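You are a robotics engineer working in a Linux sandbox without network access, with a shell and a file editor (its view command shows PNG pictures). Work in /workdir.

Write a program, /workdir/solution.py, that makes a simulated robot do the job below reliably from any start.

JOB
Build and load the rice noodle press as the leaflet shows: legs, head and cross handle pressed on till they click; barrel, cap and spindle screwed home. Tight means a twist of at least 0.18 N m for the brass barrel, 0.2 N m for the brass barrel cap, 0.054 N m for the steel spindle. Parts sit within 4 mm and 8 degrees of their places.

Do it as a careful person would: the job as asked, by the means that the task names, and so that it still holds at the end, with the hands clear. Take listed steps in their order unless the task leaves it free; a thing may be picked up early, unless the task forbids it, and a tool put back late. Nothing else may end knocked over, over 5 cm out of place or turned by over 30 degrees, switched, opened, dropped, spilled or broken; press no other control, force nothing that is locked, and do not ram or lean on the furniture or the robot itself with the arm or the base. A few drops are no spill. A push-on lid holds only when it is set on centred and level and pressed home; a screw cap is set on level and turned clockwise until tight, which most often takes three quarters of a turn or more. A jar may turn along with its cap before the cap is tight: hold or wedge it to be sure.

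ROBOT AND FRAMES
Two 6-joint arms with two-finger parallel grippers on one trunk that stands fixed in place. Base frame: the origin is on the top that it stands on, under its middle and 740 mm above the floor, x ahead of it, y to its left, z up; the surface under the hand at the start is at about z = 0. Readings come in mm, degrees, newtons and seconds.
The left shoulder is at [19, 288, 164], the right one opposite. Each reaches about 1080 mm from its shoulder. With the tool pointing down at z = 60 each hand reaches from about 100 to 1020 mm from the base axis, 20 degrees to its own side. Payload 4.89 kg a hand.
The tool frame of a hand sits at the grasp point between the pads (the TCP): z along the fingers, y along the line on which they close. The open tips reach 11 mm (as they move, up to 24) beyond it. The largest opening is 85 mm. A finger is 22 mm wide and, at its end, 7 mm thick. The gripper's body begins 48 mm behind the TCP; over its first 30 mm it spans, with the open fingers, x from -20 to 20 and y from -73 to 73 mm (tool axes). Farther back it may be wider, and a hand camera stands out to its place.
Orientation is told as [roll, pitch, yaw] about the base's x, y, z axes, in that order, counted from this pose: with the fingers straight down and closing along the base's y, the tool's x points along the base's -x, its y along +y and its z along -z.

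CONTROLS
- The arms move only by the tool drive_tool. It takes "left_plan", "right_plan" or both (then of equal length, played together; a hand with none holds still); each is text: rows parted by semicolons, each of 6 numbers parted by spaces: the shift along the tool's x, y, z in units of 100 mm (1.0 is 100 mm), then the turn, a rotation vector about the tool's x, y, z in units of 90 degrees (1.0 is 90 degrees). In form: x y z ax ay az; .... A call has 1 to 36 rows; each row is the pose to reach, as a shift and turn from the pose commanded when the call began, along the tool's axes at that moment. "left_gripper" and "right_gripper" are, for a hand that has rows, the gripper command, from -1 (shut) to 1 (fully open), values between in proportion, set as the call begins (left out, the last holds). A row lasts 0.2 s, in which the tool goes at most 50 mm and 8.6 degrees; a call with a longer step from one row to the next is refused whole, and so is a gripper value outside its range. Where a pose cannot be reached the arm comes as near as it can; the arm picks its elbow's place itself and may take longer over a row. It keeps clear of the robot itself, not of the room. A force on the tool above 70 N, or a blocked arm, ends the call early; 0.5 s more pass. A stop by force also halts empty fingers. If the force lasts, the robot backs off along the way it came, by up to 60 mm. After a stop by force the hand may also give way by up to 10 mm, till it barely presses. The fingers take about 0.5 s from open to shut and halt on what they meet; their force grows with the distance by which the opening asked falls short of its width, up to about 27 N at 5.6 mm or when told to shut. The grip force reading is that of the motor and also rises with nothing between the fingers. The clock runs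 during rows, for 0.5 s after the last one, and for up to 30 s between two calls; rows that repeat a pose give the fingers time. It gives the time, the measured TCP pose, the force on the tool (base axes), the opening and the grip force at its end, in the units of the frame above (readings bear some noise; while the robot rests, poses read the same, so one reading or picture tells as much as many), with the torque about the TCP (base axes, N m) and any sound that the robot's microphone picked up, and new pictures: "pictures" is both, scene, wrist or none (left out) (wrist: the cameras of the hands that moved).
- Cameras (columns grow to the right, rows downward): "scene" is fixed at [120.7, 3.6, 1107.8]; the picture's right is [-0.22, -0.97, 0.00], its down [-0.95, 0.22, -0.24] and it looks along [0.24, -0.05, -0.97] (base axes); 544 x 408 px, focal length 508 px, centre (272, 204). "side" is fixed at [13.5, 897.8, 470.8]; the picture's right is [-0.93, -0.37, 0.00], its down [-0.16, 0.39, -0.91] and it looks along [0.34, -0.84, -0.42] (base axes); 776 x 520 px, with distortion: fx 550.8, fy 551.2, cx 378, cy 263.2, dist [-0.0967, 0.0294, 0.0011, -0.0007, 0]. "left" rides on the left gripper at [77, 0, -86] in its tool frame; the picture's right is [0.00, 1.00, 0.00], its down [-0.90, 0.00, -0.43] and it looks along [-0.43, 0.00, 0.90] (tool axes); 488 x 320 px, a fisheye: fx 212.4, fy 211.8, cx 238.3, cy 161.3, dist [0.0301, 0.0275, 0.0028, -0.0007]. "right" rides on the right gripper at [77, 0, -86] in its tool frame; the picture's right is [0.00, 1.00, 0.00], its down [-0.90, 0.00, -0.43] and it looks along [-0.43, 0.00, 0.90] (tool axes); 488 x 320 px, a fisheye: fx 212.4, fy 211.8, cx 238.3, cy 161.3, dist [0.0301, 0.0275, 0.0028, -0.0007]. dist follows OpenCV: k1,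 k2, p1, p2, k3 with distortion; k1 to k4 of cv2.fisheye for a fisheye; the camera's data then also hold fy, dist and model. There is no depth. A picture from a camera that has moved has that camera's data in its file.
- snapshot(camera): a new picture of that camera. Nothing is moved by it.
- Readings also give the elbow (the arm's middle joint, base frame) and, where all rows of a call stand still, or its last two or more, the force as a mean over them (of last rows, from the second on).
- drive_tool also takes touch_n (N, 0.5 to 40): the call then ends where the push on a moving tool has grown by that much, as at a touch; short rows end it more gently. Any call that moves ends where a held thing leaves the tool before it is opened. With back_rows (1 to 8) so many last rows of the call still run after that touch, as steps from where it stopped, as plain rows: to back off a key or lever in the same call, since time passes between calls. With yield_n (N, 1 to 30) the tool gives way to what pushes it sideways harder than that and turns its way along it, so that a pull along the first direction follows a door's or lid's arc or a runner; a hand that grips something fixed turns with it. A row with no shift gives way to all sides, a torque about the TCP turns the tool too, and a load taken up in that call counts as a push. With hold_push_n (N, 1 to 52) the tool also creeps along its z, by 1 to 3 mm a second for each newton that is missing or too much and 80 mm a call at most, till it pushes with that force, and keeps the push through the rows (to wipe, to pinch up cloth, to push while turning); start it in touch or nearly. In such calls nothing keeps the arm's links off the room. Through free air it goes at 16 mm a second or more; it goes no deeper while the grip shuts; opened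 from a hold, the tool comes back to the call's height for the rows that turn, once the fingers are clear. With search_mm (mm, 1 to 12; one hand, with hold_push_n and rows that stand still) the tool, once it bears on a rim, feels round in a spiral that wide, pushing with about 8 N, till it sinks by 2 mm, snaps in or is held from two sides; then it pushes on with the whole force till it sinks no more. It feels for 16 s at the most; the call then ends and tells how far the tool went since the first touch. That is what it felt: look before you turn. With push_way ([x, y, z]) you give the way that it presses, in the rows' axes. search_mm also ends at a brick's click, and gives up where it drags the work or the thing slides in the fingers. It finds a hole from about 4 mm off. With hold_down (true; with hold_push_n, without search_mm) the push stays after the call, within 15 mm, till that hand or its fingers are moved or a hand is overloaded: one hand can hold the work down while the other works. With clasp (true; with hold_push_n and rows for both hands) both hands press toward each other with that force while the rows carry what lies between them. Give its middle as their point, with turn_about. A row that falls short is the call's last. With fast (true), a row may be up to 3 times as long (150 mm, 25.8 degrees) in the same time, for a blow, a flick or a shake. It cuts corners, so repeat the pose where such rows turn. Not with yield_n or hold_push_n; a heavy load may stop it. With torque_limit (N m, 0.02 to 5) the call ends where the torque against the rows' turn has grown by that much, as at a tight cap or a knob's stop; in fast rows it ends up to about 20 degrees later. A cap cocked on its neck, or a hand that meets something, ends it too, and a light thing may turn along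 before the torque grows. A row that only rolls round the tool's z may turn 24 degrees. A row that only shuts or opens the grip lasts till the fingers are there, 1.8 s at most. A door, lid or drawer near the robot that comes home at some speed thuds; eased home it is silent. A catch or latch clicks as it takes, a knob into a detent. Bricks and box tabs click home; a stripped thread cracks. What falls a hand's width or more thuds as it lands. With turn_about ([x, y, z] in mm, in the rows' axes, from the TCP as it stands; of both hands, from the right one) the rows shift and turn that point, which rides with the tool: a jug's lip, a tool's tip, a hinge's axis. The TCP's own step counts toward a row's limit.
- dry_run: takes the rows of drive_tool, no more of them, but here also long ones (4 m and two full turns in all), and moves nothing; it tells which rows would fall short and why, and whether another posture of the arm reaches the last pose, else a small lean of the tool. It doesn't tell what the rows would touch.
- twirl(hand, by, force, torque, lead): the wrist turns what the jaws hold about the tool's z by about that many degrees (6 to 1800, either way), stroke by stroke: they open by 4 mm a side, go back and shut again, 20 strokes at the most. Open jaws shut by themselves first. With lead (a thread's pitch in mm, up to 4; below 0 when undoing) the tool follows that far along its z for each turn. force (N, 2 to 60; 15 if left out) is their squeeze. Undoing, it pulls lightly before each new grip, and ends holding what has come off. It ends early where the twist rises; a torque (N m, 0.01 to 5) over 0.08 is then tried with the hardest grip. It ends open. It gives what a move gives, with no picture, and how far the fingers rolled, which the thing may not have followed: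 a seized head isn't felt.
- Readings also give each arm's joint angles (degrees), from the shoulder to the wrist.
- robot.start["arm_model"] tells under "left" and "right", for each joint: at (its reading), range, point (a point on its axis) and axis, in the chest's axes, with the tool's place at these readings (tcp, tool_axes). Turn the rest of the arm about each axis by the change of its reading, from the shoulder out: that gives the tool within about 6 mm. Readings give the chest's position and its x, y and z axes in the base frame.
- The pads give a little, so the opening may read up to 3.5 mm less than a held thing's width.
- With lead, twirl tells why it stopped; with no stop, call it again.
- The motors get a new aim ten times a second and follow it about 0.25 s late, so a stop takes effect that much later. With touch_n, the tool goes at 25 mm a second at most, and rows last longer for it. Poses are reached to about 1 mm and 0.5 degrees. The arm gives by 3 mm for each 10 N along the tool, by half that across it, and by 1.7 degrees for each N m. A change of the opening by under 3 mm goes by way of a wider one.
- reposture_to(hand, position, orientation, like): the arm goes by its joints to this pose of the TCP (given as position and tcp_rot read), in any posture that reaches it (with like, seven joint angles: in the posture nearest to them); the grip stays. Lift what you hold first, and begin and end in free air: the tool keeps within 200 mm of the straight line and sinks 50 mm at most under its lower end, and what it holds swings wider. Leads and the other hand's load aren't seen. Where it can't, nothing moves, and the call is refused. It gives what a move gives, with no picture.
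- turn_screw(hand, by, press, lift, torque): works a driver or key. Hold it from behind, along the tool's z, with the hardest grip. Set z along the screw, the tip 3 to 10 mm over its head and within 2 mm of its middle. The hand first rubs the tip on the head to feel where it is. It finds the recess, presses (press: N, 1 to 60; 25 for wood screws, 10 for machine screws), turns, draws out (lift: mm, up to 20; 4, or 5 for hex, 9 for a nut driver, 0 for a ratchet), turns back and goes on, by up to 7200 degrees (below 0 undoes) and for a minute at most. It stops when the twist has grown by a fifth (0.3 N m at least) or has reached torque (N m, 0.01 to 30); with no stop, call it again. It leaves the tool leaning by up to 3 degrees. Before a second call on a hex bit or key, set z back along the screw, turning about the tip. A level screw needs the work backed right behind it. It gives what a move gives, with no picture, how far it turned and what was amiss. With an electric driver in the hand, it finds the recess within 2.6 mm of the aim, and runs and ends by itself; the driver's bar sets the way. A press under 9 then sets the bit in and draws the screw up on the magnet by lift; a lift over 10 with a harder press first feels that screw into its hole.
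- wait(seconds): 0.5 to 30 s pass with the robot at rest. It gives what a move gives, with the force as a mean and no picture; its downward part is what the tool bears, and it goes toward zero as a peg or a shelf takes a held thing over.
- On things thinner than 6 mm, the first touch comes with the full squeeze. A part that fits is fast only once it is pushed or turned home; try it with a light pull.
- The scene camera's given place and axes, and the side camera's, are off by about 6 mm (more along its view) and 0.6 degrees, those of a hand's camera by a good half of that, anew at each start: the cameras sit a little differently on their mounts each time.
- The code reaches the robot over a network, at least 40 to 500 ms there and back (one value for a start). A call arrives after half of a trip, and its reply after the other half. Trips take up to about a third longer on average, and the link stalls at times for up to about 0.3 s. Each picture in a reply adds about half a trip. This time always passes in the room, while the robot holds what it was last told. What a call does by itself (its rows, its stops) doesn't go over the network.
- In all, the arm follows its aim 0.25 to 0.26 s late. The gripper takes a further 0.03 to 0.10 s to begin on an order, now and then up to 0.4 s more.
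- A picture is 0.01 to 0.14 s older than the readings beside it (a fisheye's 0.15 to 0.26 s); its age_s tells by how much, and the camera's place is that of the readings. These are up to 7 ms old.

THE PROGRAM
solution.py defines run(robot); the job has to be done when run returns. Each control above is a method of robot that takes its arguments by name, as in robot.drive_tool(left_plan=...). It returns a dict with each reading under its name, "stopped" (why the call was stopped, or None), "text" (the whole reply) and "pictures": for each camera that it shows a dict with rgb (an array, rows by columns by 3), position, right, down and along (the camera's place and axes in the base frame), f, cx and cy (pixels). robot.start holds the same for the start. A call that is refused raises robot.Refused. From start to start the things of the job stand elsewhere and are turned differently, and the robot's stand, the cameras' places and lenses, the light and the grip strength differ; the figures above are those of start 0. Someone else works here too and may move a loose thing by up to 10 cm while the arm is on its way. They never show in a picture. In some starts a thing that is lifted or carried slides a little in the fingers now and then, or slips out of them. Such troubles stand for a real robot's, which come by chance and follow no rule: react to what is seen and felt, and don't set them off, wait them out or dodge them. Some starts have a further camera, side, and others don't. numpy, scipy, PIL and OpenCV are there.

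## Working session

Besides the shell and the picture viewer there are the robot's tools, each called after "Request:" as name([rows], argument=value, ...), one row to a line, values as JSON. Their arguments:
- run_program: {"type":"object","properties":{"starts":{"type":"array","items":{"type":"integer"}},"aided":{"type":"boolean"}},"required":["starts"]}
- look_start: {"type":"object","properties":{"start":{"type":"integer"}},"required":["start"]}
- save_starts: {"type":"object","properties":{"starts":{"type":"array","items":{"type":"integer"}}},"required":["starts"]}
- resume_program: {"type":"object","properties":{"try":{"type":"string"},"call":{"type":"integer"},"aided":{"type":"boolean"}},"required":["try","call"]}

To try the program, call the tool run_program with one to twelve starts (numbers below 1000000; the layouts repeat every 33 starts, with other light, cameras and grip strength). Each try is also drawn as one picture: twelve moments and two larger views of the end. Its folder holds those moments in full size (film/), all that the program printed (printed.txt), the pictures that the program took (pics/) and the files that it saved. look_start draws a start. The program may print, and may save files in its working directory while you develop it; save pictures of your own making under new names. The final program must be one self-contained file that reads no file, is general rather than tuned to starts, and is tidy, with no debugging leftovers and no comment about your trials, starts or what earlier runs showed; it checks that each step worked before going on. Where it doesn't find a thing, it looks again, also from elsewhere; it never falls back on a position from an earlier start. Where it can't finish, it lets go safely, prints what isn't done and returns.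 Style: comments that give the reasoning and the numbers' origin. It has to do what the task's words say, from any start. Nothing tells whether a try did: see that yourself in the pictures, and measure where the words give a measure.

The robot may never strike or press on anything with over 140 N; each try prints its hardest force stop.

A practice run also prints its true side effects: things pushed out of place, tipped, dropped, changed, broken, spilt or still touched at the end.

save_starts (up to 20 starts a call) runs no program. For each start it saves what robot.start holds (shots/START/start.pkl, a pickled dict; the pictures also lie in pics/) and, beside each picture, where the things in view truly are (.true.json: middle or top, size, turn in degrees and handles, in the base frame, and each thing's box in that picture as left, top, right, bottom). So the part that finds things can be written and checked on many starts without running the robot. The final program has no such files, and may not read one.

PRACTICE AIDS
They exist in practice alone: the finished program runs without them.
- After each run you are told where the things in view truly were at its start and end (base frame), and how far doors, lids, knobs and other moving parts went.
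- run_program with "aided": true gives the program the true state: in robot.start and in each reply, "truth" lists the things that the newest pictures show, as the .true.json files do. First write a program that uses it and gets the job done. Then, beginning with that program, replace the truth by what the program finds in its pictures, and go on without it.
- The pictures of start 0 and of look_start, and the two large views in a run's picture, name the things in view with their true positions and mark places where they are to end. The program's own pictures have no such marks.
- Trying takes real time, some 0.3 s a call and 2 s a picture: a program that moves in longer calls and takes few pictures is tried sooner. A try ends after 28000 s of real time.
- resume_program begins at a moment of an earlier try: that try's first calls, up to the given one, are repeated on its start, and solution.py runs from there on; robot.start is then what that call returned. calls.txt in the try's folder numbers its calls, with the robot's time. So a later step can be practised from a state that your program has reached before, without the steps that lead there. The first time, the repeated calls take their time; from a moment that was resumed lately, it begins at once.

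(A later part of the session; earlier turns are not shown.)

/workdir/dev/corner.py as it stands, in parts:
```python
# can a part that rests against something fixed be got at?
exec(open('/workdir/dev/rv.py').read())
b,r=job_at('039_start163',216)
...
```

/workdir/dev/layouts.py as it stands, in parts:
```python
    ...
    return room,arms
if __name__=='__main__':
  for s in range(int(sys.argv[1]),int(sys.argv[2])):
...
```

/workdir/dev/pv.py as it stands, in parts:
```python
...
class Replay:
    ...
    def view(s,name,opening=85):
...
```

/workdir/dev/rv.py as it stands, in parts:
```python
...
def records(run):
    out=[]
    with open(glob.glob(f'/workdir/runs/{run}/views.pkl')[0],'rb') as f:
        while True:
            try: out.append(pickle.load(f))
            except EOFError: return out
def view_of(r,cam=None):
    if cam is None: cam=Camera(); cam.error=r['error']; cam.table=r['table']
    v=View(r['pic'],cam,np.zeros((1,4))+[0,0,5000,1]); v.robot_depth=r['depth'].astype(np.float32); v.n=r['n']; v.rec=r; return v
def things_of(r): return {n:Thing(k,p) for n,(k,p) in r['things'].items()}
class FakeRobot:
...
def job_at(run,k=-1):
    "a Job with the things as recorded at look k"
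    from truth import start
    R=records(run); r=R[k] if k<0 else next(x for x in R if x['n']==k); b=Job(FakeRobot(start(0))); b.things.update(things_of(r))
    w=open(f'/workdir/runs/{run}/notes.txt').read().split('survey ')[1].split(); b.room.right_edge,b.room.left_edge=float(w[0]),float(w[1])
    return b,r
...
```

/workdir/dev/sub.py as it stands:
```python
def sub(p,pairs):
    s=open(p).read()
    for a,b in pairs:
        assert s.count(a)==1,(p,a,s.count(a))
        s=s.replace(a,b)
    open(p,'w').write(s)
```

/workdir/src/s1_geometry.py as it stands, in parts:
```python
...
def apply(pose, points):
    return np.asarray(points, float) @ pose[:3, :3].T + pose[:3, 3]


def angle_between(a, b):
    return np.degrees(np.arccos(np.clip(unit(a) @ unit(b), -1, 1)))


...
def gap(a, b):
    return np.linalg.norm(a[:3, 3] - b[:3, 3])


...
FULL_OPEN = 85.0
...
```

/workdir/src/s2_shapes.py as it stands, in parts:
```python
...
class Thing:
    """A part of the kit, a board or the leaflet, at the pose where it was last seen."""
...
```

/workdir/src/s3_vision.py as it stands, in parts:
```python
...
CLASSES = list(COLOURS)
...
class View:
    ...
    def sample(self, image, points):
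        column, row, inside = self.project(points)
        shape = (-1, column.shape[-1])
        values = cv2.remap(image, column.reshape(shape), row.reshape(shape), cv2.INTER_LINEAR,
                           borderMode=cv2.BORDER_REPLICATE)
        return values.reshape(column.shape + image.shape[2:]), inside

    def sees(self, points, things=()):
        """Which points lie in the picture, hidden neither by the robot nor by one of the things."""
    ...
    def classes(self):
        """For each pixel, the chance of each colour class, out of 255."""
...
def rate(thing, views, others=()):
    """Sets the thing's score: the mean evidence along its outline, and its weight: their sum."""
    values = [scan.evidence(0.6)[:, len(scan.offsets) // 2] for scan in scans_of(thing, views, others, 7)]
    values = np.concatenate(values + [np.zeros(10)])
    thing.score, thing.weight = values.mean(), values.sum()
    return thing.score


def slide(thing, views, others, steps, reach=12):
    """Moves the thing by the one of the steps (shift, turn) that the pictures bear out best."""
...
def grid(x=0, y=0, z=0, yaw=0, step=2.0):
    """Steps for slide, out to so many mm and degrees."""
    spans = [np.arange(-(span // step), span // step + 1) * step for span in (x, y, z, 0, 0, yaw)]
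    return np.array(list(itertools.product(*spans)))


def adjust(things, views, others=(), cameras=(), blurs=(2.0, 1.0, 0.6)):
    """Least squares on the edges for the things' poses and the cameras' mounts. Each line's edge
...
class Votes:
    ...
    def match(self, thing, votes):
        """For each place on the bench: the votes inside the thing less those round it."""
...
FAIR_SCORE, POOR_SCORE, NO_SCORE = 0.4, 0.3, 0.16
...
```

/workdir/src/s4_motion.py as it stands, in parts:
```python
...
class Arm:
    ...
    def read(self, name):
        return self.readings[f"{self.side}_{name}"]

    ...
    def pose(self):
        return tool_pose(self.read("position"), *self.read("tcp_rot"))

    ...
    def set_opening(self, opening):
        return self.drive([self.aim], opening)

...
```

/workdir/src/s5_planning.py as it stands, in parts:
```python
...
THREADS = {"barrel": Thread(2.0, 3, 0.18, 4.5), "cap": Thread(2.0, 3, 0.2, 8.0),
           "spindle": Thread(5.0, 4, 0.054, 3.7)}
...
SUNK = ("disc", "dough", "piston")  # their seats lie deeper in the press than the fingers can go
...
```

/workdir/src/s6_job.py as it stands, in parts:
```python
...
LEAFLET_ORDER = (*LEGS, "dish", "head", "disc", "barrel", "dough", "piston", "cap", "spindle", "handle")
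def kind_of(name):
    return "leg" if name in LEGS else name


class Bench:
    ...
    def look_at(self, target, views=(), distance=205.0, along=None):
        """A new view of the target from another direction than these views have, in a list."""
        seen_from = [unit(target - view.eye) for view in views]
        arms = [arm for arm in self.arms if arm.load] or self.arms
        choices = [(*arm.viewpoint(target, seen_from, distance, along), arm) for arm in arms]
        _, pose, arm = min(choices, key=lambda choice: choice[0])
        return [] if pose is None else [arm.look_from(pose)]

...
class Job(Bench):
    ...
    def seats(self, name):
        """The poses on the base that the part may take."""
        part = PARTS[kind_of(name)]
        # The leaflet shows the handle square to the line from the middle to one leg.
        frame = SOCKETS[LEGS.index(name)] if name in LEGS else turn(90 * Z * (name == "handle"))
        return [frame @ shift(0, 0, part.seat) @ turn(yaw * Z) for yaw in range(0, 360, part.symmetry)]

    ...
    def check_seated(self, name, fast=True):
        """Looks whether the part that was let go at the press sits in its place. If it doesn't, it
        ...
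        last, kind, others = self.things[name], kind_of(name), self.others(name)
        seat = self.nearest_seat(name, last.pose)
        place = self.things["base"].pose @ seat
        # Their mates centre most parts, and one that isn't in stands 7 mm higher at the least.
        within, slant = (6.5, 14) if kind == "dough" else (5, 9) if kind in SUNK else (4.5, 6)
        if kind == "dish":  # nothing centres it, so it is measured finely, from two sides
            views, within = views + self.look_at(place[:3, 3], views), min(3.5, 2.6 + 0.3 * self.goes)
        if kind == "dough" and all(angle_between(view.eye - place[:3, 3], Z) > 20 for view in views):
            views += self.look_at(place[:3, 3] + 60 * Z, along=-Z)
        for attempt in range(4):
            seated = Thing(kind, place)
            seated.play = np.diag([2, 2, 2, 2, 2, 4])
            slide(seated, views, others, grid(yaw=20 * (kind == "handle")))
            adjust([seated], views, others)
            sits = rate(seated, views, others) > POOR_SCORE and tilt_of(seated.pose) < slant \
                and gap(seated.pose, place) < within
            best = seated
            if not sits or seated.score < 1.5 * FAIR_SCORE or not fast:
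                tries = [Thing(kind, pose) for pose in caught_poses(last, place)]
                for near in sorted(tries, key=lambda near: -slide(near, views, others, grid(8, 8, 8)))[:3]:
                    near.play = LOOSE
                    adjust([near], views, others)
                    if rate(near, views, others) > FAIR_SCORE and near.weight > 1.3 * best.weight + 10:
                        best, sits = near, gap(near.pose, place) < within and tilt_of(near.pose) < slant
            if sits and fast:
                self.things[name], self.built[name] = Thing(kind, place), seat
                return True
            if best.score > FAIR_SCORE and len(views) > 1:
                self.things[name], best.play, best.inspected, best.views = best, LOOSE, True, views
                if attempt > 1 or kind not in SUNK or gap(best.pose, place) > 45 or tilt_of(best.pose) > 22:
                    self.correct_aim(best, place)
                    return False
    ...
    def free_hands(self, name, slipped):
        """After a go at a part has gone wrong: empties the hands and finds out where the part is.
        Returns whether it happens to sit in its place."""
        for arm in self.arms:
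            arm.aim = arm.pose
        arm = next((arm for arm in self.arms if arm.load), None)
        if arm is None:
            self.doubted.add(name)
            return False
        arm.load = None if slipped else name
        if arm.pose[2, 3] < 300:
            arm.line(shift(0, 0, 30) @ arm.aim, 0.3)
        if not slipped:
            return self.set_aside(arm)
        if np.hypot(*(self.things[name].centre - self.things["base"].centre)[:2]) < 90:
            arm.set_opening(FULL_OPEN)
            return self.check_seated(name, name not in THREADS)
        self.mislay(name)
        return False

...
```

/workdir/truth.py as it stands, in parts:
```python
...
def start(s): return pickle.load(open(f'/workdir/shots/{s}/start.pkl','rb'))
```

```bash
cd /workdir && cat > dev/face.py <<'EOF'
exec(open('/workdir/dev/rv.py').read())
def face(thing, views, others):
    spots = apply(thing.pose, grid(12, 12, step=3)[:, :3] + thing.high * Z)
    own = CLASSES.index(thing.solids[0].colour)
    v=[view.sample(view.classes()[own], spots)[0][view.sees(spots, others)] / 255 for view in views]
    v=np.concatenate(v); return (v.mean() if len(v) else np.nan), len(v)
def test(j,name,v,T):
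    kind=kind_of(name); place=T['base'].pose@j.seats(name)[0]
    others=[t for n,t in T.items() if n!=name]
    s=Thing(kind,place); s.play=np.diag([2,2,2,2,2,4]); slide(s,[v],others,grid(yaw=20*(kind=='handle'))); adjust([s],[v],others); rate(s,[v],others)
    return s.score,gap(s.pose,place),face(s,[v],others)
if __name__=='__main__':
  j=Job(FakeRobot(__import__('truth').start(0)))
  for run in sys.argv[1:]:
    R=records(run); out=[]
    for l in open(f'/workdir/runs/{run}/notes.txt'):
        m=re.match(r'\[(\d+)\|\d+\] seated (\w+)',l)
        if not m or m[2] in('leg','dish','handle'): continue
        r=[r for r in R if r['n']<=int(m[1])][-1]; v=view_of(r); T=things_of(r); name=m[2]
        T[name]=Thing(name,T['base'].pose@j.seats(name)[0])
        nxt=LEAFLET_ORDER[LEAFLET_ORDER.index(name)+1]
        if name in SUNK:
            a=test(j,name,v,T); out.append(f'{name[:3].upper()} {a[0]:.2f} f{a[2][0]:.2f}/{a[2][1]}')
        a=test(j,nxt,v,T); out.append(f'no{nxt[:3]} {a[0]:.2f}'+(f' f{a[2][0]:.2f}/{a[2][1]}' if nxt in SUNK else ''))
    print(run[-4:],' | '.join(out),flush=True)
EOF
grep -n "^SUNK" src/*; L=$(cd runs; ls -d 039_* ); M=$(cd runs; ls -d 042_*); (python3 dev/face.py $L > /tmp/f1.txt 2>&1 &  python3 dev/face.py $M > /tmp/f2.txt 2>&1; wait); cat /tmp/f1.txt /tmp/f2.txt
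```

```text
src/s5_planning.py:30:SUNK = ("disc", "dough", "piston")  # their seats lie deeper in the press than the fingers can go
1001 nodis 0.37 f0.00/81 | DIS 0.82 f0.98/81 | nobar -0.01 | nodou 0.06 f0.00/61 | DOU 0.80 f0.23/80 | nopis 0.26 f0.18/81 | PIS 0.92 f0.97/81 | nocap -0.00 | nospi -0.16 | nohan -0.10
1006 nodis -0.03 f0.00/81 | DIS 0.87 f0.93/81 | nobar 0.18 | nodou 0.01 f0.00/64 | DOU 0.57 f0.21/81 | nopis 0.25 f0.12/81 | PIS 1.00 f0.94/80 | nocap -0.14 | nospi -0.06 | nohan 0.06
t154 nodis 0.18 f0.01/81 | DIS 0.90 f0.96/81 | nobar -0.03 | nodou 0.06 f0.00/65 | DOU 0.84 f0.51/81 | nopis 0.11 f0.06/81 | PIS 1.12 f0.90/81 | nocap -0.15 | nospi -0.11 | nohan 0.06
t155 nodis -0.02 f0.00/81 | DIS 0.48 f0.97/81 | nobar 0.09 | nodou 0.09 f0.00/61 | DOU 0.71 f0.53/81 | nopis 0.06 f0.04/81 | PIS 0.74 f0.94/81 | nocap -0.00 | nospi 0.01 | nohan -0.08
t156 nodis 0.19 f0.00/81 | DIS 1.03 f0.97/81 | nobar 0.15 | nodou -0.12 f0.00/67 | DOU 0.79 f0.43/81 | nopis 0.03 f0.09/81 | PIS 1.14 f0.91/81 | nocap -0.11 | nospi -0.04 | nohan -0.05
t157 nodis 0.17 f0.00/81 | DIS 0.78 f0.97/81 | nobar 0.01 | nodou -0.02 f0.00/70 | DOU 0.59 f0.33/81 | nopis 0.12 f0.11/81 | PIS 0.90 f0.98/81 | nocap 0.04 | nospi -0.07 | nohan -0.15
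t158 nodis 0.07 f0.00/81 | DIS 0.93 f0.98/81 | nobar 0.08 | nodou 0.06 f0.00/63 | DOU 0.85 f0.39/81 | nopis 0.06 f0.09/81 | PIS 0.84 f0.97/81 | nocap -0.15 | nospi -0.00 | nohan -0.10
t159 nodis 0.17 f0.02/81 | DIS 0.84 f0.98/81 | nobar 0.10 | nodou -0.09 f0.00/70 | DOU 0.89 f0.55/71 | nopis 0.07 f0.05/81 | PIS 1.01 f0.98/81 | nocap -0.01 | nospi -0.06 | nohan -0.10
t160 nodis -0.06 f0.00/81 | DIS 0.79 f0.98/81 | nobar 0.04 | nodou -0.15 f0.00/66 | DOU 1.16 f0.49/68 | nopis -0.05 f0.05/81 | PIS 0.91 f0.98/81 | nocap -0.03 | nospi -0.06 | nohan -0.09
t161 nodis 0.04 f0.00/81 | DIS 0.76 f0.97/81 | nobar -0.04 | nodou -0.07 f0.00/58 | DOU 0.93 f0.53/81 | nopis 0.08 f0.06/81 | PIS 1.19 f0.92/81 | nocap 0.02 | nospi -0.10 | nohan -0.10
t162 nodis -0.04 f0.00/81 | DIS 0.89 f0.98/81 | nobar 0.12 | nodou -0.05 f0.00/61 | DOU 0.95 f0.58/67 | nopis 0.06 f0.03/81 | PIS 1.03 f0.95/81 | nocap 0.08 | nospi 0.02 | nohan -0.13
t163 nodis 0.00 f0.00/81 | DIS 0.83 f0.91/81 | nobar 0.05
t164 nodis 0.12 f0.01/81 | DIS 0.82 f0.98/81 | nobar 0.10 | nodou -0.08 f0.00/60 | DOU 0.73 f0.66/81 | nopis 0.24 f0.13/81 | PIS 1.04 f0.97/81 | nocap -0.06 | nospi -0.08 | nohan -0.11
t165 
t166 nodis 0.26 f0.00/81 | DIS 0.73 f0.98/81 | nobar 0.13 | nodou -0.11 f0.00/65 | DOU 0.79 f0.54/81 | nopis 0.02 f0.03/81 | PIS 1.18 f0.91/81 | nocap -0.06 | nospi -0.08
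t167 nodis 0.11 f0.00/81 | DIS 1.06 f0.98/81 | nobar 0.16 | nodou 0.06 f0.00/66
t168 nodis -0.13 f0.00/81 | DIS 0.46 f0.94/81 | nobar 0.05 | nodou -0.09 f0.00/69 | DOU 1.10 f0.68/67 | nopis -0.22 f0.04/81 | PIS 0.93 f0.77/81 | nocap -0.18
t169 nodis 0.16 f0.00/81 | DIS 0.87 f0.98/81 | nobar 0.12 | nodou 0.04 f0.00/74 | DOU 1.04 f0.67/69 | nopis -0.01 f0.06/81 | PIS 0.99 f0.96/81 | nocap -0.02 | nospi -0.04 | nohan -0.15
t170 nodis 0.16 f0.00/81 | DIS 0.46 f0.97/81 | nobar 0.06 | nodou -0.03 f0.00/70 | DOU 1.10 f0.39/68 | nopis 0.03 f0.04/81 | PIS 1.09 f0.97/81 | nocap -0.03 | nospi 0.02 | nohan -0.09
t171 nodis 0.20 f0.00/81 | DIS 0.98 f0.97/81 | nobar 0.05 | nodou -0.09 f0.00/68 | DOU 1.20 f0.50/69 | nopis -0.34 f0.04/81 | PIS 0.99 f0.97/81 | nocap -0.07 | nospi 0.07 | nohan -0.08
t172 nodis 0.37 f0.00/81 | DIS 0.79 f0.98/81 | nobar -0.08 | nodou -0.09 f0.00/60 | DOU 1.01 f0.50/68 | nopis -0.18 f0.04/81 | PIS 0.83 f0.96/81 | nocap -0.05 | nospi -0.02 | nohan -0.17
t173 nodis 0.15 f0.00/81 | DIS 0.64 f0.98/81 | nobar 0.02 | nodou -0.07 f0.00/62 | DOU 0.90 f0.55/67 | nopis 0.03 f0.05/81 | PIS 1.05 f0.91/81 | nocap -0.08 | nospi -0.05 | nohan -0.18
t174 nodis -0.03 f0.00/81 | DIS 0.80 f0.97/81 | nobar 0.05 | nodou 0.06 f0.00/58 | DOU 1.06 f0.68/66 | nopis -0.06 f0.04/81 | PIS 1.24 f0.95/77 | nocap -0.04 | nospi 0.04 | nohan -0.13
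t175 nodis 0.12 f0.01/81 | DIS 1.04 f0.96/81 | nobar 0.06 | nodou 0.09 f0.00/60 | DOU 0.74 f0.63/81 | nopis 0.07 f0.05/81 | PIS 0.78 f0.91/81 | nocap -0.07 | nospi -0.10 | nohan -0.12
```

```bash
cd /workdir && cat dev/main_drop.py; sed -n 330,455p src/s3_vision.py; cat dev/build.sh
```

```text
# ---- drop torture: lets parts fall on purpose
_T={'rng':None,'todo':{},'calls':0}
_olddrive=Arm.drive
def _drive(s,poses,opening=None,**o):
    if _T['rng'] is None:
        _T['rng']=g=np.random.default_rng(int(abs(s.robot.start['left_position'][0]*1000+s.robot.start['right_position'][1]*10))+SEED)
        _T['todo']={n:(2 if g.uniform()<.1 else 3,g.uniform(.15,1)) for n in LEAFLET_ORDER if g.uniform()<ODDS.get(n,.3)}
        _note('TORTURE',_T['todo'])
    _T['calls']=_T['calls']+1 if s.load else 0
    if s.load in _T['todo'] and _T['todo'][s.load][0]==_T['calls'] and len(poses)>3:
        share=_T['todo'].pop(s.load)[1]; k=max(1,min(len(poses)-2,int(share*(len(poses)-2))))
        _olddrive(s,poses[:k],opening,**o); _olddrive(s,poses[k:k+2],s.width+7); _olddrive(s,[s.aim],0)
        _note('DROPPED',s.load,s.room.things[s.load].centre,'base',s.room.things['base'].centre)
        raise Slipped(f"the {s.load} has slipped out of the fingers")
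    return _olddrive(s,poses,opening,**o)
Arm.drive=_drive
SEED=5
ODDS={'leg 1':.25,'leg 2':.25,'leg 3':.25,'dish':.2,'disc':.2,'barrel':.4,'piston':.25,'cap':.2,'spindle':.25,'handle':.35}
    turns = [turn(yaw * Z) for yaw in yaws]
    if fallen and kind in ("dish", "head", "cap", "handle", "spindle"):
        turns += [upright @ turn(180 * X) for upright in turns]
    if kind in ROLLERS or kind == "handle" and fallen:
        # The spindle lies on its knob and its tip, 9 degrees off the level.
        turns += [turn(yaw * Z) @ turn((81 if kind == "spindle" else 90) * X)
                  for yaw in range(0, 360 if kind in ("spindle", "handle") else 180, 15)]
    return [shift(0, 0, level - lowest(Thing(kind, pose))) @ pose for pose in turns
            for level in (levels_of(kind) if tilt_of(pose) < 1 else (0, 12))]


def nearest_views(thing, views, count):
    probes = thing.centre + 0.4 * thing.radius * np.array([X, -X, Y, -Y, 0 * Z])
    views = [view for view in views if view.sees(probes).sum() >= 3]
    return sorted(views, key=lambda view: np.linalg.norm(view.eye - thing.centre))[:count]


def refine(thing, views, others, blurs=(2.0, 1.0, 0.6)):
    """Fits a thing on the bench. One that may stand flat there is fitted so, which is finer."""
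    thing.play = FLAT if thing.kind in FIXTURES else LOOSE
    adjust([thing], views, others, blurs=blurs)
    rate(thing, views, others)
    if thing.kind in FIXTURES or tilt_of(thing.pose) > 25:
        return
    for level in sorted(levels_of(thing.kind), key=lambda level: abs(level - thing.pose[2, 3]))[:2]:
        flat = Thing(thing.kind, shift(*thing.centre[:2], level) @ turn(yaw_of(thing.pose) * Z))
        adjust([flat], views, others, blurs=blurs[-2:])
        boards = [other for other in others if "board" in other.kind]
        sunk = level == 0 and any(b.distance(flat.surface(4.0)).min() < -2.5 for b in boards)
        borne = level == 0 or any(b.distance(flat.pose[None, :3, 3])[0] < 6 for b in boards)
        if borne and not sunk and rate(flat, views, others) > 0.8 * thing.score:
            thing.pose, thing.play, thing.score, thing.weight = flat.pose, FLAT, flat.score, flat.weight
            return


def variants(seed):
    """What the colours don't tell apart: the base's turn, a part's lean or which end is which."""
    steps = [0 * Z]
    if seed.kind == "base":
        steps = [yaw * Z for yaw in range(0, 120, 8)]
    elif seed.kind in LEANS and abs(seed.pose[2, 2]) > 0.9:
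        steps += [LEANS[seed.kind] * heading(angle) for angle in range(0, 360, 45)]
    elif seed.kind in ROLLERS and abs(seed.pose[2, 2]) < 0.5:
        steps += [yaw * Z for yaw in (-12, 12) + (180,) * (seed.kind == "spindle")]
    return [Thing(seed.kind, moved(seed.pose, seed.centre, np.r_[0, 0, 0, step])) for step in steps]


def plausible(thing, others):
    """Whether a thing rests on the bench, is in nothing else and is no picture on the leaflet."""
    points = thing.surface(4.0)
    for other in others:
        apart = np.linalg.norm(other.centre - thing.centre) / min(other.radius, thing.radius, 40)
        if (other.distance(points) < -4).mean() > 0.1 or apart < 0.7 and other.kind not in FIXTURES \
                or other.kind == "leaflet" and other.distance(thing.centre[None])[0] < 7:
            return False
    under = np.r_[thing.centre[:2], points[:, 2].min()]
    on_post = under[2] < 26 and any(other.distance(under[None])[0] < 15 for other in others)
    return -4 < under[2] and (under[2] < 15.5 or on_post)


def fit_from(seed, views, others):
    """The best fit near a seed."""
    near, fixture = nearest_views(seed, views, 4), seed.kind in FIXTURES
    steps = grid(10, 10, 0, 4) if fixture else grid(6, 6, 6, 4 * (seed.kind in ("head", "handle")))
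    tries = variants(seed)
    if seed.kind == "dish":  # a leaning bowl's votes are up to 20 mm off its middle
        for thing in tries:
            slide(thing, near[:2], others, grid(18, 18, 6, 0, 3.0), 22)
    tries = sorted(tries, key=lambda thing: -slide(thing, near[:2], others, steps))[:2]
    for thing in tries:
        refine(thing, near, others, (4.0,) * fixture + (2.0, 1.0, 0.6))
        thing.views = list(views)
    return max(tries, key=lambda thing: thing.weight)


def find(kind, votes, others, allowed=True, fallen=False, least=FAIR_SCORE):
    """The thing of that kind that the views bear out best, or None. After a fair fit, only
    other postures at the same place are still tried."""
    best = None
    for seed in votes.seeds(kind, resting_poses(kind, fallen), allowed, others):
        fair = best is not None and best.score > least + 0.1
        if fair and (kind in FIXTURES or np.hypot(*(seed.centre - best.centre)[:2]) > 15 + 10 * fallen):
            continue
        thing = fit_from(seed, votes.views, others)
        if thing.score > least and plausible(thing, others) and (not best or thing.weight > best.weight):
            best = thing
    return best


def socket_darkness(handle, views):
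    """For each view that faces the handle's socket: by how much its place is darker than the brass
    all round it."""
    ring = heading(np.arange(0, 360, 30))
    for view in views:
        if handle.pose[:3, 2] @ unit(handle.centre - view.eye) > 0.4:
            light = view.sample(view.log_colours(), apply(handle.pose, [2 * ring, 7.7 * ring]))[0][..., 2]
            yield np.percentile(light[1], 25) - np.median(light[0])


def rib_offsets(barrel, views):
    """For each view that is square on the barrel's side: by how many mm its ribs lie nearer to the
    thread at its top than to that at its foot. That is 0.2 to 0.8, and all that tells the ends."""
    z = np.arange(4, 64, 0.1)

    def edge_near(place, edges):
        near = np.abs(z - place) < 2
        return np.average(z[near], weights=edges[near] - edges[near].min() + 1e-9)

    for view in views:
        x, y, level = apply(inverse(barrel.pose), view.eye)
        arc = 25 * heading(np.degrees(np.arctan2(y, x)) + np.arange(-55, 56))
        points = apply(barrel.pose, arc[:, None] + z[:, None] * Z)
        if abs(level - 34) < 40 and view.sees(points).all():
            light = np.log(view.sample(view.rgb, points)[0][..., :2].mean(-1))
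            edges = np.sqrt(np.abs(ndimage.gaussian_filter1d(light, 3, 1, 1))).mean(0)
            ribs = (edge_near(24.4, edges) + edge_near(43.6, edges)) / 2
            yield 2 * ribs - edge_near(ribs - 23.8, edges) - edge_near(ribs + 23.8, edges)


def table_edges(views):
    """The y of the table's right edge, where its colour ends along most of its depth, and of its
    left edge, which the boards often hide, a little under 1.2 m from there."""
    votes = Votes(views, (130, -860, 0), (450, -400, 1), 5)
    green = np.percentile(votes.of("table")[0], 75, axis=0) > 0.3
    right = votes.points[0, 0, :, 1][ndimage.binary_opening(green, np.ones(4))].min(initial=-520.0)
    return right, right + 1170
#!/bin/bash
# usage: build.sh main.py [modules...]
cd /workdir; m=$1; shift
if [ $# -eq 0 ]; then cat src/s*.py > solution.py; else for k in "$@"; do cat src/s$k*.py; done > solution.py; fi
[ -n "$m" ] && [ "$m" != "-" ] && cat $m >> solution.py
python3 -c "import ast;ast.parse(open('/workdir/solution.py').read())" && wc -l solution.py; date
```

```bash
cd /workdir && cat src/s5_planning.py; sed -n 330,357p src/s4_motion.py
```

```text
# ---------------------------------------------------------------------------------- planning

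# width: between the pads. holds: heights on the part for the grip's middle, each with how far the
# tips reach past it. seat: the foot's height in the finished press; rim: where it first could
# touch its mate. symmetry: the turns that leave it in its place (15 stands for any).
Part = namedtuple("Part", "width holds seat rim mate symmetry")
BAR_HOLDS, BAR_WIDTH = ((30, 4), (-30, 4)), 13.2  # along the handle's bar, should it lie on its side
PARTS = {
    "leg": Part(17.0, ((50, 14), (42, 6), (42, 3)), 11.0, 21.0, "base", 15),
    "dish": Part(0.0, ((14, 5), (15.5, 4)), 10.0, 13.0, "base", 15),
    "head": Part(60.4, ((17, 6),), 73.0, 80.0, "base", 120),
    "disc": Part(50.0, ((4, 2.7),), 80.0, 96.0, "head", 15),
    "barrel": Part(50.3, ((54, 10), (42, 8), (34, 4), (26, 8)), 86.0, 96.0, "head", 15),
    "dough": Part(36.4, ((26, 5), (21, 4), (17, 3)), 86.0, 154.0, "barrel", 15),
    "piston": Part(40.4, ((20, 6), (17, 4), (13, 3)), 120.0, 154.0, "barrel", 15),
    "cap": Part(59.8, ((8, 5), (9.5, 3.5), (11.3, 2.5)), 145.5, 154.0, "barrel", 15),
    "spindle": Part(22.8, ((47, 6), (47, 3.5)), 147.0, 167.5, "cap", 15),
    "handle": Part(22.0, ((9, 6), *BAR_HOLDS), 201.0, 211.0, "spindle", 60),
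}
# pitch in mm; turns from where it begins to where it is home; tight: the job's figure in N m;
# squeeze: by how many mm the fingers are told to shut past the part. At 4.8 N for each mm they
# slip at about twice the job's figure, which spares the thread.
Thread = namedtuple("Thread", "pitch turns tight squeeze")
THREADS = {"barrel": Thread(2.0, 3, 0.18, 4.5), "cap": Thread(2.0, 3, 0.2, 8.0),
           "spindle": Thread(5.0, 4, 0.054, 3.7)}
REVERSIBLE = ("disc", "dough", "piston")  # alike at both ends
CLICKERS = ("leg", "head", "handle")
SUNK = ("disc", "dough", "piston")  # their seats lie deeper in the press than the fingers can go
DISH_WALL = 34.0  # its slope from the upright; it is too wide for the hand and is pinched there
GAPE, HOVER, SHOVE, FIRST_STROKE = 16.0, 70.0, 45.0, 72.0

Grasp = namedtuple("Grasp", "hold azimuth tilt flip")
Plan = namedtuple("Plan", "arm grasp place cost")


def grasp_pose(kind, grasp):
    """The tool's pose in the part's frame: closing square to the axis, tilted about that line."""
    height, bite = grasp.hold
    frame = turn(grasp.azimuth * Z) @ shift(0, 0, height)
    if grasp.hold in BAR_HOLDS:
        frame = shift(0, 0, 9) @ turn(90 * Y) @ frame
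    if kind == "dish":
        frame = frame @ shift(0, 33.5 + height * np.tan(np.radians(DISH_WALL)), 0) @ turn(-DISH_WALL * X)
    return frame @ turn(grasp.tilt * Y) @ DOWN @ turn(grasp.flip * Z) \
        @ shift(0, 0, bite - tip_reach(PARTS[kind].width))


def let_go_height(kind, tool):
    """How high the part's foot is when it is let go in the press; tool is in the part's frame."""
    part = PARTS[kind]
    if kind in SUNK:
        hand = hand_spheres(part.width)
        hand = hand[hand[:, 0] > -40]  # the box may hang lower than the rim, far outside it
        return part.rim + 1 - (apply(tool, hand[:, :3])[:, 2] - hand[:, 3]).min()
    return part.seat + (THREADS[kind].pitch * THREADS[kind].turns if kind in THREADS else 0)


def ways_cost(arm, ways, opening, skip=(), margin=2.0):
    """A cost for each list of tool poses: infinite if one is out of reach or touches something,
    and growing as the hand comes near things, the room or the joints' ends."""
    costs, solved = np.full(len(ways), np.inf), {}
    for k, way in enumerate(ways):
        rows = list(itertools.takewhile(lambda row: row is not None,
                                        (solve_arm(arm.side, pose) for pose in way)))
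        if len(rows) == len(way) and np.abs(np.diff(rows, axis=0)).max(initial=0) < 60:
            solved[k] = rows
    if solved:
        rows = np.array(list(solved.values()))
        slack, things, _ = (value.reshape(rows.shape[:2]).min(1) for value in arm.clearance(
            rows.reshape(-1, 6), opening, skip, planning=True))
        ends = np.minimum(rows - JOINT_LOW, JOINT_HIGH - rows).min((1, 2))
        cost = 4 * np.maximum(0, margin + 5 - things) + np.maximum(0, 12 - slack) \
            + 2 * np.maximum(0, 8 - ends) + 0.02 * np.abs(rows[:, 0, 5])
        costs[list(solved)] = np.where((slack > 1) & (things > margin), cost, np.inf)
    return costs


def pick_costs(arm, name, tools):
    """Coming down open round the part, shutting, and lifting it."""
    width = PARTS[arm.room.things[name].kind].width
    costs = ways_cost(arm, [[tool @ shift(0, 0, -back) for back in (0, 15, 35, HOVER)]
                            for tool in tools], width + GAPE)
    if name == "head":  # the fingers must not meet a spoke as they shut
        costs[np.isinf(ways_cost(arm, [[tool] for tool in tools], width + 6))] = np.inf
    free = np.flatnonzero(np.isfinite(costs))
    lifts = [[shift(0, 0, up) @ tools[k] for up in (0, 40, 90)] for k in free]
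    costs[free] = np.maximum(costs[free], ways_cost(arm, lifts, width, (name,), 1.5))
    return costs


def place_costs(arm, name, places, tool, in_press):
    """Coming down on the places with the part, opening and backing off."""
    kind, ways = arm.room.things[name].kind, []
    for place in places:
        down = shift(0, 0, let_go_height(kind, tool) - PARTS[kind].seat if in_press else 0) @ place
        above = 50 + (PARTS[kind].rim - down[2, 3] if in_press else 0)
        ways.append([shift(0, 0, max(above, 45)) @ down @ tool, down @ tool])
        if in_press and kind == "spindle":  # only its thread holds it up, so it is started at once
            ways[-1] += [down @ turn(-share * FIRST_STROKE * Z) @ tool for share in (0.5, 1)]
        ways[-1].append(ways[-1][-1] @ shift(0, 0, -45))
    return ways_cost(arm, ways, PARTS[kind].width + 10, (name,), -1 if kind in SUNK else 0.5)


def plan_move(arms, name, places, in_press, shunned=()):
    """The cheapest arm and grasp that take the part from where it is to one of the places."""
    thing = arms[0].room.things[name]
    kind, part, best, known = thing.kind, PARTS[thing.kind], Plan(None, None, None, np.inf), {}
    options = []
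    for arm, hold, tilt, flip in itertools.product(
            arms, part.holds, range(-135, 136, 15), (0, 180) if kind == "dish" else (0,)):
        reach = np.linalg.norm(thing.centre - SHOULDER * MIRROR[arm.side])
        cost = 60 + abs(abs(tilt) - 90) if hold in BAR_HOLDS else abs(tilt) + 8 * part.holds.index(hold)
        cost += max(0, reach - 450) / 15
        options.append((cost + 40 * shunned.count((arm.side, tilt)), arm, hold, tilt, flip))
    for cost, arm, hold, tilt, flip in sorted(options, key=lambda option: option[0]):
        if cost >= best.cost:
            break
        grasps = [Grasp(hold, azimuth, tilt, flip)
                  for azimuth in range(0, 360, 180 if kind == "handle" and hold not in BAR_HOLDS else 15)]
        if in_press and (abs(tilt) > 90 or kind in SUNK and part.rim + (4 if kind == "disc" else -4)
                         < let_go_height(kind, grasp_pose(kind, grasps[0]))):
            continue
        tools = [thing.pose @ grasp_pose(kind, grasp) for grasp in grasps]
        picks = cost + pick_costs(arm, name, tools)
        picks += [0.2 * angle_between(tool[:3, 2], -Z) for tool in tools]
        for k in np.argsort(picks):
            if picks[k] >= best.cost:
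                break
            tool = grasp_pose(kind, grasps[k])
            keys = [(arm.side, hold, *np.rint(4 * (place @ tool)[:3].ravel())) for place in places]
            new = [j for j, key in enumerate(keys) if key not in known]
            known.update(zip([keys[j] for j in new],
                             place_costs(arm, name, [places[j] for j in new], tool, in_press)))
            totals = [picks[k] + known[key] + 0.02 * turn_between(tools[k], place @ tool)
                      for key, place in zip(keys, places)]
            if min(totals) < best.cost:
                best = Plan(arm, grasps[k], places[np.argmin(totals)], min(totals))
    return best


def handy_spot(thing):
    """The nearest point of the line along which both hands can lean any way."""
    return np.array([360, np.clip(thing.centre[1], -220, 220), 0])


def free_spots(room, name):
    """Level places on the table or a board with room for the part and the hand, handiest first."""
    thing = room.things[name]
    spots = np.array(list(itertools.product(range(240, 500, 20), range(-400, 401, 20), (0.0, 12.0))))
    ring = np.vstack([0 * Z, heading(np.arange(0, 360, 30))])
    size = np.hypot(*thing.high[:2]) * 0.8 if tilt_of(thing.pose) < 45 else thing.radius
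    under = (spots[:, None] + (size + 8) * ring).reshape(-1, 1, 3)
    level = np.abs(room.thing_distance(under + 6 * Z, np.zeros(1), (name,)) - 6) < 1
    around = spots[:, None] + np.vstack([(size + 32) * ring, size / 2 * ring])
    roomy = (room.thing_distance(around + 22 * Z, np.zeros(1), (name,)) > 9) \
        & (room.fixed_distance(around + 22 * Z).min(1) > 30)
    spots = spots[level.reshape(len(spots), -1).all(1) & roomy]
    return spots[np.argsort(np.linalg.norm(spots - handy_spot(thing), axis=1))]


def handier_places(room, name):
    """Lists of poses for a part on free spots, the best first: upright; for one that lay on its
    top, leaning so that it falls on its foot or its side as it is let go; and as it is now."""
    thing = room.things[name]
    postures = [([np.eye(4)], 0), ([thing.pose], 0)]  # each with the room left for a finger under it
    if tilt_of(thing.pose) > 120:
        postures[1:1] = [([turn(55 * Y) @ turn(spin * Z) for spin in range(0, 360, 60)], 0),
                         ([turn(100 * X), turn(-100 * X)], 50)]
    for (poses, lift), spot in itertools.product(postures, free_spots(room, name)[:12:4]):
        parts = [Thing(thing.kind, pose) for pose in poses]
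        rests = [shift(-part.centre * (X + Y) + (lift - lowest(part)) * Z) @ part.pose for part in parts]
        yield [shift(spot) @ turn(yaw * Z) @ rest for rest in rests
               for yaw in range(0, 360, 15 if len(poses) == 1 else 30)]


def pointing_poses(point, lean):
    """Tool poses that have the shut finger tips at a point and lean by so much, any way."""
    return [shift(point) @ turn(lean * heading(way)) @ turn(yaw * Z) @ DOWN @ shift(0, 0, -tip_reach(0))
            for way in range(0, 360, 30 if lean else 360) for yaw in range(0, 360, 30)]


def shove_ways(room, name):
    """The ways in which a part can be slid to where there is more room round it, the best first."""
    thing, aims = room.things[name], []
    ring = (thing.radius + 10) * heading(np.arange(0, 360, 30))
    rings = np.vstack([0.7 * ring, ring, 1.3 * ring])
    rims = thing.surface(4.0) + max(4, 4 - lowest(thing)) * Z
    for way in heading(np.arange(0, 360, 20)):
        track = rims + np.arange(15, SHOVE + 1, 15)[:, None, None] * way
        centre = thing.centre + SHOVE * way
        if room.thing_distance(track, np.zeros(1), (name,)).min() > 1 \
                and room.fixed_distance(track[-1]).min() > 10 \
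                and foot_distance(centre) > min(foot_distance(thing.centre), 250):
            around = centre * (X + Y) + (lowest(thing) + 6) * Z + rings
            roomy = (room.thing_distance(around[:, None], np.zeros(1), (name,)) > 5) \
                & (room.fixed_distance(around) > 10)
            aims.append((np.linalg.norm(centre - handy_spot(thing)) - 500 * roomy.mean(), way))
    return [way for _, way in sorted(aims, key=lambda aim: aim[0])]


def pinching_poses(thing, lean):
    """Tool poses that take a lying part by its two ends, leaning to either side. The fingers may
    stand off to that side, away from what the part lies against."""
    axis, radius = unit(thing.pose[:3, 2] * (X + Y)), thing.high[0]
    frame = shift(thing.centre)
    frame[:3, :3] = np.array([np.cross(axis, Z), axis, Z]).T
    return [frame @ turn(side * Z) @ shift(off, 0, up) @ turn(lean * Y) @ turn(flip * Z) @ DOWN
            @ shift(0, 0, -tip_reach(thing.high[2]))
            for side, flip, off, up in itertools.product((0, 180), (0, 180), (0, 3 + radius / 3), (-5, 0))]


def plan_shove(arms, name):
    """An arm, the tool's poses before and after it has slid a part into the open, and the width
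    that it grips: a lying part is drawn by its ends if that can be, else pushed with shut fingers."""
    room = arms[0].room
    thing, ways = room.things[name], shove_ways(room, name)
    rims, floor = thing.surface(4.0), max(0, lowest(thing))

    def choices():
        # The spindle's tip lies too low for a finger.
        if thing.kind in ROLLERS and thing.kind != "spindle" and abs(tilt_of(thing.pose) - 90) < 15:
            for lean, way in itertools.product((0, 15, 30, 45, 60), ways[:3]):
                yield way, pinching_poses(thing, lean), thing.high[2]
        for way, lean, up in itertools.product(ways, (0, 20, 40, 55), (4, 9, 14)):
            behind = thing.centre * (X + Y) + way * (((rims - thing.centre) @ way).min() - 15)
            if floor + up < rims[:, 2].max() - 1:
                yield way, pointing_poses(behind + (floor + up) * Z, lean), 0

    for way, starts, width in choices():
        opening, lift = (min(width + GAPE, FULL_OPEN), 2) if width else (0, 0)
        ends = [shift((SHOVE + 8) * way + lift * Z) @ start for start in starts]
        for arm in arms:
            costs = ways_cost(arm, [[start, start @ shift(0, 0, -HOVER)] for start in starts], opening,
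                              (name,) if width else ())
            free = np.flatnonzero(np.isfinite(costs))
            costs[free] += ways_cost(arm, [[starts[k], ends[k], ends[k] @ shift(0, 0, -50)] for k in free],
                                     opening, (name,), 1.5)
            if np.isfinite(costs).any():
                return arm, starts[costs.argmin()], ends[costs.argmin()], width
    raise Trouble(f"the {name} can't be got at where it is")
        self.line(max(goals, key=self.room_at), 0.2, touch_n=8)

    def viewpoint(self, target, seen_from, distance, along):
        """The cost and the tool pose of a look at the target: along a given line, or else from a
        direction well apart from those in seen_from."""
        choices = []
        for yaw, pitch in itertools.product(range(0, 360, 20), (0, 15, 30, 45, -15, -30)):
            pose = tool_pose(np.zeros(3), 0, pitch, yaw)
            sight = pose[:3, :3] @ SIGHT
            pose[:3, 3] = target - distance * sight - pose[:3, :3] @ CAMERA_PLACE
            pose[:3, 3] -= sight * max(0, (SAFE_HEIGHT + 30 - pose[2, 3]) / -sight[2])
            joints = solve_arm(self.side, pose)
            if joints is not None:
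                apart = min((angle_between(sight, old) for old in seen_from), default=45)
                cost = 12 * angle_between(sight, along) if along is not None \
                    else 8 * max(0, 36 - apart) + 4 * max(0, angle_between(sight, -Z) - 35)
                choices.append((cost + np.abs(joints - self.joints).max() + abs(pitch), pose, joints))
        choices.sort(key=lambda choice: choice[0])
        for cost, pose, joints in choices:
            slack, things, _ = self.clearance(joints, FULL_OPEN, planning=True)
            sight = np.linspace(apply(pose, CAMERA_PLACE), target, 20)[:-3]
            links = chain(self.side, joints)[1][:4] + chain(self.other.side, PARK)[1]
            hidden = any(capsule_distance(sight, a[0], b[0], r).min() < 10 for a, b, r in links)
            if slack[0] > 8 and things[0] > 25 and not hidden \
                    and self.room.fixed_distance(sight).min() > 0 \
                    and self.room.thing_distance(sight[None], np.zeros(1))[0] > 0:
                return cost + 60 * (not self.other.parked), pose
        return np.inf, None
```

```bash
cd /workdir && cp -r src dev/src_043 && cat > /tmp/e.py <<'EOF'
exec(open('/workdir/dev/sub.py').read())
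sub('src/s3_vision.py',[('''def socket_darkness(handle, views):''','''def rate_in_press(thing, views, others):
    """Like rate. But the empty ring and the bore have edges just where the disc and the piston have
    theirs, so these must show their colour too: on 3/4 or more of a true top, on 1/5 of a false."""
    rate(thing, views, others)
    if thing.kind in ("disc", "piston"):
        spots = grid(21, 21, step=3)[:, :3]
        spots = apply(thing.pose, spots[np.linalg.norm(spots, axis=1) < thing.high[0] - 3] + thing.high * Z)
        own = CLASSES.index(thing.solids[0].colour)
        chances = [chance / 255 for view in views
                   for chance in view.sample(view.classes()[own], spots)[0][view.sees(spots, others)]]
        if sum(chances) < 0.45 * len(chances):
            thing.score = thing.weight = 0.0
    return thing.score


def socket_darkness(handle, views):''')])
sub('src/s6_job.py',[
('''            views += self.look_at(place[:3, 3] + 60 * Z, along=-Z)
''','''            views += self.look_at(place[:3, 3] + 60 * Z, along=-Z)
        if kind == "disc" and name in self.fallen:  # from above, one in the dish shows through the ring
            views += self.look_at(place[:3, 3] + 12 * Z, views)
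'''),
('''sits = rate(seated, views, others) > POOR''','''sits = rate_in_press(seated, views, others) > POOR'''),
('''                    if rate(near, views, others) > FAIR_SCORE and near.weight > 1.3 * best.weight + 10:
''','''                    rate_in_press(near, views, others)
                    if near.score > FAIR_SCORE and near.weight > 1.3 * best.weight + 10:
'''),
('''            arm.set_opening(FULL_OPEN)
            return self.check_seated(name, name not in THREADS)''','''            arm.set_opening(FULL_OPEN)
            self.fallen.add(name)
            return self.check_seated(name, name not in THREADS)'''),
])
EOF
python3 /tmp/e.py; diff -r dev/src_043 src; cat > dev/face2.py <<'EOF'
exec(open('/workdir/dev/rv.py').read())
def face(thing, view, others):
    spots = grid(21, 21, step=3)[:, :3]
    spots = apply(thing.pose, spots[np.linalg.norm(spots, axis=1) < thing.high[0] - 3] + thing.high * Z)
    own = CLASSES.index(thing.solids[0].colour)
    v=view.sample(view.classes()[own], spots)[0][view.sees(spots, others)] / 255
    return (v.mean() if len(v) else np.nan), len(v)
if __name__=='__main__':
  j=Job(FakeRobot(__import__('truth').start(0)))
  for run in sys.argv[1:]:
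    R=records(run); out=[]; at={}
    for l in open(f'/workdir/runs/{run}/notes.txt'):
        m=re.match(r'\[(\d+)\|\d+\] seated (\w+)',l)
        if m: at[m[2]]=[r['n'] for r in R if r['n']<=int(m[1])][-1]
    for name,prev,nxt in (('disc','head','barrel'),('piston','dough','cap')):
        if name not in at: continue
        for r in R:
            if at[prev]<=r['n']<at.get(nxt,at[name]+1):
                v=view_of(r); T=things_of(r); T[prev]=Thing(prev,T['base'].pose@j.seats(prev)[0])
                s=Thing(name,T['base'].pose@j.seats(name)[0]); f,n=face(s,v,[t for k,t in T.items() if k!=name])
                if n>15 and np.linalg.norm(v.eye-s.centre)<300: out.append((name[0].upper() if r['n']>=at[name] else name[0])+f'{f:.2f}/{n}@{angle_between(v.eye-s.centre,Z):.0f}')
    print(run[-4:],' '.join(out),flush=True)
EOF
L=$(cd runs; ls -d 039_* ); M=$(cd runs; ls -d 042_*); (python3 dev/face2.py $L > /tmp/f1.txt 2>&1 &  python3 dev/face2.py $M > /tmp/f2.txt 2>&1; wait); cat /tmp/f1.txt /tmp/f2.txt
```

```text
diff -r dev/src_043/s3_vision.py src/s3_vision.py
418a419,433
> def rate_in_press(thing, views, others):
>     """Like rate. But the empty ring and the bore have edges just where the disc and the piston have
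>     theirs, so these must show their colour too: on 3/4 or more of a true top, on 1/5 of a false."""
>     rate(thing, views, others)
>     if thing.kind in ("disc", "piston"):
>         spots = grid(21, 21, step=3)[:, :3]
>         spots = apply(thing.pose, spots[np.linalg.norm(spots, axis=1) < thing.high[0] - 3] + thing.high * Z)
>         own = CLASSES.index(thing.solids[0].colour)
>         chances = [chance / 255 for view in views
>                    for chance in view.sample(view.classes()[own], spots)[0][view.sees(spots, others)]]
>         if sum(chances) < 0.45 * len(chances):
>             thing.score = thing.weight = 0.0
>     return thing.score
> 
> 
diff -r dev/src_043/s6_job.py src/s6_job.py
516a517,518
>         if kind == "disc" and name in self.fallen:  # from above, one in the dish shows through the ring
>             views += self.look_at(place[:3, 3] + 12 * Z, views)
522c524
<             sits = rate(seated, views, others) > POOR_SCORE and tilt_of(seated.pose) < slant \
---
>             sits = rate_in_press(seated, views, others) > POOR_SCORE and tilt_of(seated.pose) < slant \
530c532,533
<                     if rate(near, views, others) > FAIR_SCORE and near.weight > 1.3 * best.weight + 10:
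---
>                     rate_in_press(near, views, others)
>                     if near.score > FAIR_SCORE and near.weight > 1.3 * best.weight + 10:
716a720
>             self.fallen.add(name)
1001 d0.00/169@8 d0.76/169@15 D0.98/169@9 D0.94/80@20 p0.19/101@7 p0.83/101@14 P0.97/101@8 P0.92/94@42
1006 d0.00/169@6 d0.36/169@26 D0.91/169@24 D0.85/69@21 p0.13/101@8 p0.96/101@4 P0.92/101@18 P0.33/33@25 P0.76/42@25
t154 d0.01/169@23 d0.80/169@15 D0.96/169@8 D0.95/168@5 p0.11/101@7 p0.55/101@14 P0.89/101@31 P0.78/40@24
t155 d0.00/169@9 d0.44/169@25 d0.98/169@22 D0.97/169@24 D0.89/126@56 D0.98/70@20 p0.06/101@7 p0.97/101@5 P0.94/101@18 P0.81/29@23
t156 d0.00/169@29 d0.33/169@24 D0.96/169@22 D0.74/95@30 p0.11/101@7 p0.94/101@5 P0.91/101@20 P0.85/22@23
t157 d0.00/169@9 d0.78/169@14 d0.98/169@8 D0.97/169@24 D0.98/169@4 p0.14/101@6 p0.39/101@23 P0.97/101@23 P0.87/29@24
t158 d0.00/169@10 d0.39/169@26 D0.98/169@23 D0.78/107@62 D0.79/62@21 p0.15/101@6 p0.82/101@14 P0.97/101@7 P0.95/29@24
t159 d0.01/169@24 d0.34/169@25 D0.98/169@22 D0.98/76@20 p0.05/101@21 p0.24/101@22 P0.98/101@20 P0.79/18@24
t160 d0.00/169@9 d0.78/169@14 d0.98/169@7 D0.96/165@35 D0.81/125@57 D0.97/74@19 p0.06/101@20 p0.24/101@21 P0.98/101@19 P0.92/20@24
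t161 d0.00/169@25 d0.00/30@57 d0.85/169@15 D0.97/169@7 D0.95/63@20 p0.10/101@6 p0.91/101@4 P0.92/101@8 P0.83/27@23
t162 d0.00/169@8 d0.32/169@26 D0.98/169@23 D0.98/169@5 p0.04/101@21 p0.21/101@23 P0.96/101@22 P0.90/18@5
t163 d0.00/169@8 d0.39/169@24 D0.88/169@22
t164 d0.01/169@26 d0.33/169@25 D0.97/169@22 D0.89/129@55 D0.89/68@22 p0.17/101@6 p0.00/51@65 p0.00/17@69 p0.26/101@22 P0.97/101@20 P0.87/23@24
t165 
t166 d0.00/169@23 d0.00/138@48 d0.00/88@37 d0.00/114@61 d0.78/169@15 d0.98/169@8 D0.98/169@23 D0.95/61@21 p0.07/101@6 p0.59/101@13 P0.91/101@31 P0.97/29@24
t167 d0.00/169@9 d0.38/169@25 D0.97/169@22 D0.98/87@17 D0.98/169@21 D0.94/169@20 D0.98/169@8 D0.98/169@5 D0.95/160@39 D0.84/169@22 D0.71/102@61 D0.54/85@63 D0.98/169@3
t168 d0.00/169@7 d0.00/71@55 d0.31/169@23 d0.90/169@22 D0.94/169@25 D0.98/50@20 p0.05/101@20 p0.53/101@15 P0.74/101@32
t169 d0.00/169@9 d0.40/169@23 D0.98/169@21 D0.98/65@19 p0.06/101@20 p0.29/101@21 P0.96/101@19 P0.93/96@41
t170 d0.00/165@36 d0.37/169@25 d0.98/169@23 D0.97/169@24 D0.98/47@18 D0.96/73@20 D0.98/72@20 D0.88/154@44 D0.90/156@44 D0.97/169@27 D0.98/169@12 D0.89/152@44 D0.93/154@44 D0.36/50@71 p0.04/101@21 p0.27/101@22 P0.97/101@23 P0.85/25@24
t171 d0.00/169@23 d0.31/169@24 D0.97/169@23 D0.97/46@18 D0.98/117@8 D0.93/156@43 D0.94/157@43 D0.98/125@7 D0.98/169@27 D0.98/169@12 D0.98/169@13 D0.34/144@50 D0.95/161@40 D0.58/169@31 D0.88/157@42 D0.75/118@60 D0.92/141@52 p0.06/101@20 p0.31/101@22 P0.97/101@19 P0.87/25@22
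t172 d0.00/169@10 d0.77/169@15 D0.98/169@8 D0.98/88@9 D0.00/155@43 D0.92/156@44 D0.94/156@43 D0.98/124@7 D0.90/169@28 D0.98/169@12 D0.77/119@60 D0.69/105@53 D0.91/86@40 D0.19/98@55 D0.97/53@19 D0.94/130@56 D0.60/55@71 D0.86/140@52 D0.96/137@53 D0.75/23@57 D0.54/74@21 p0.06/101@21 p0.23/101@22 P0.95/101@20 P0.95/98@34
t173 d0.00/169@10 d0.82/169@15 D0.98/169@8 D0.53/146@31 p0.05/101@22 p0.93/101@5 P0.91/101@18 P0.94/26@24
t174 d0.00/169@4 d0.30/169@26 D0.97/169@24 D0.98/168@5 p0.05/101@22 p0.08/92@18 p0.06/101@23 p0.01/98@37 p0.02/99@37 p0.05/101@22 p0.09/101@15 p0.00/46@66 p0.01/94@43 P0.93/86@49
t175 d0.01/169@24 d0.41/169@24 D0.96/169@22 D0.86/132@55 D0.96/64@20 p0.08/101@5 p0.91/101@6 P0.90/101@19 P0.97/22@23
```

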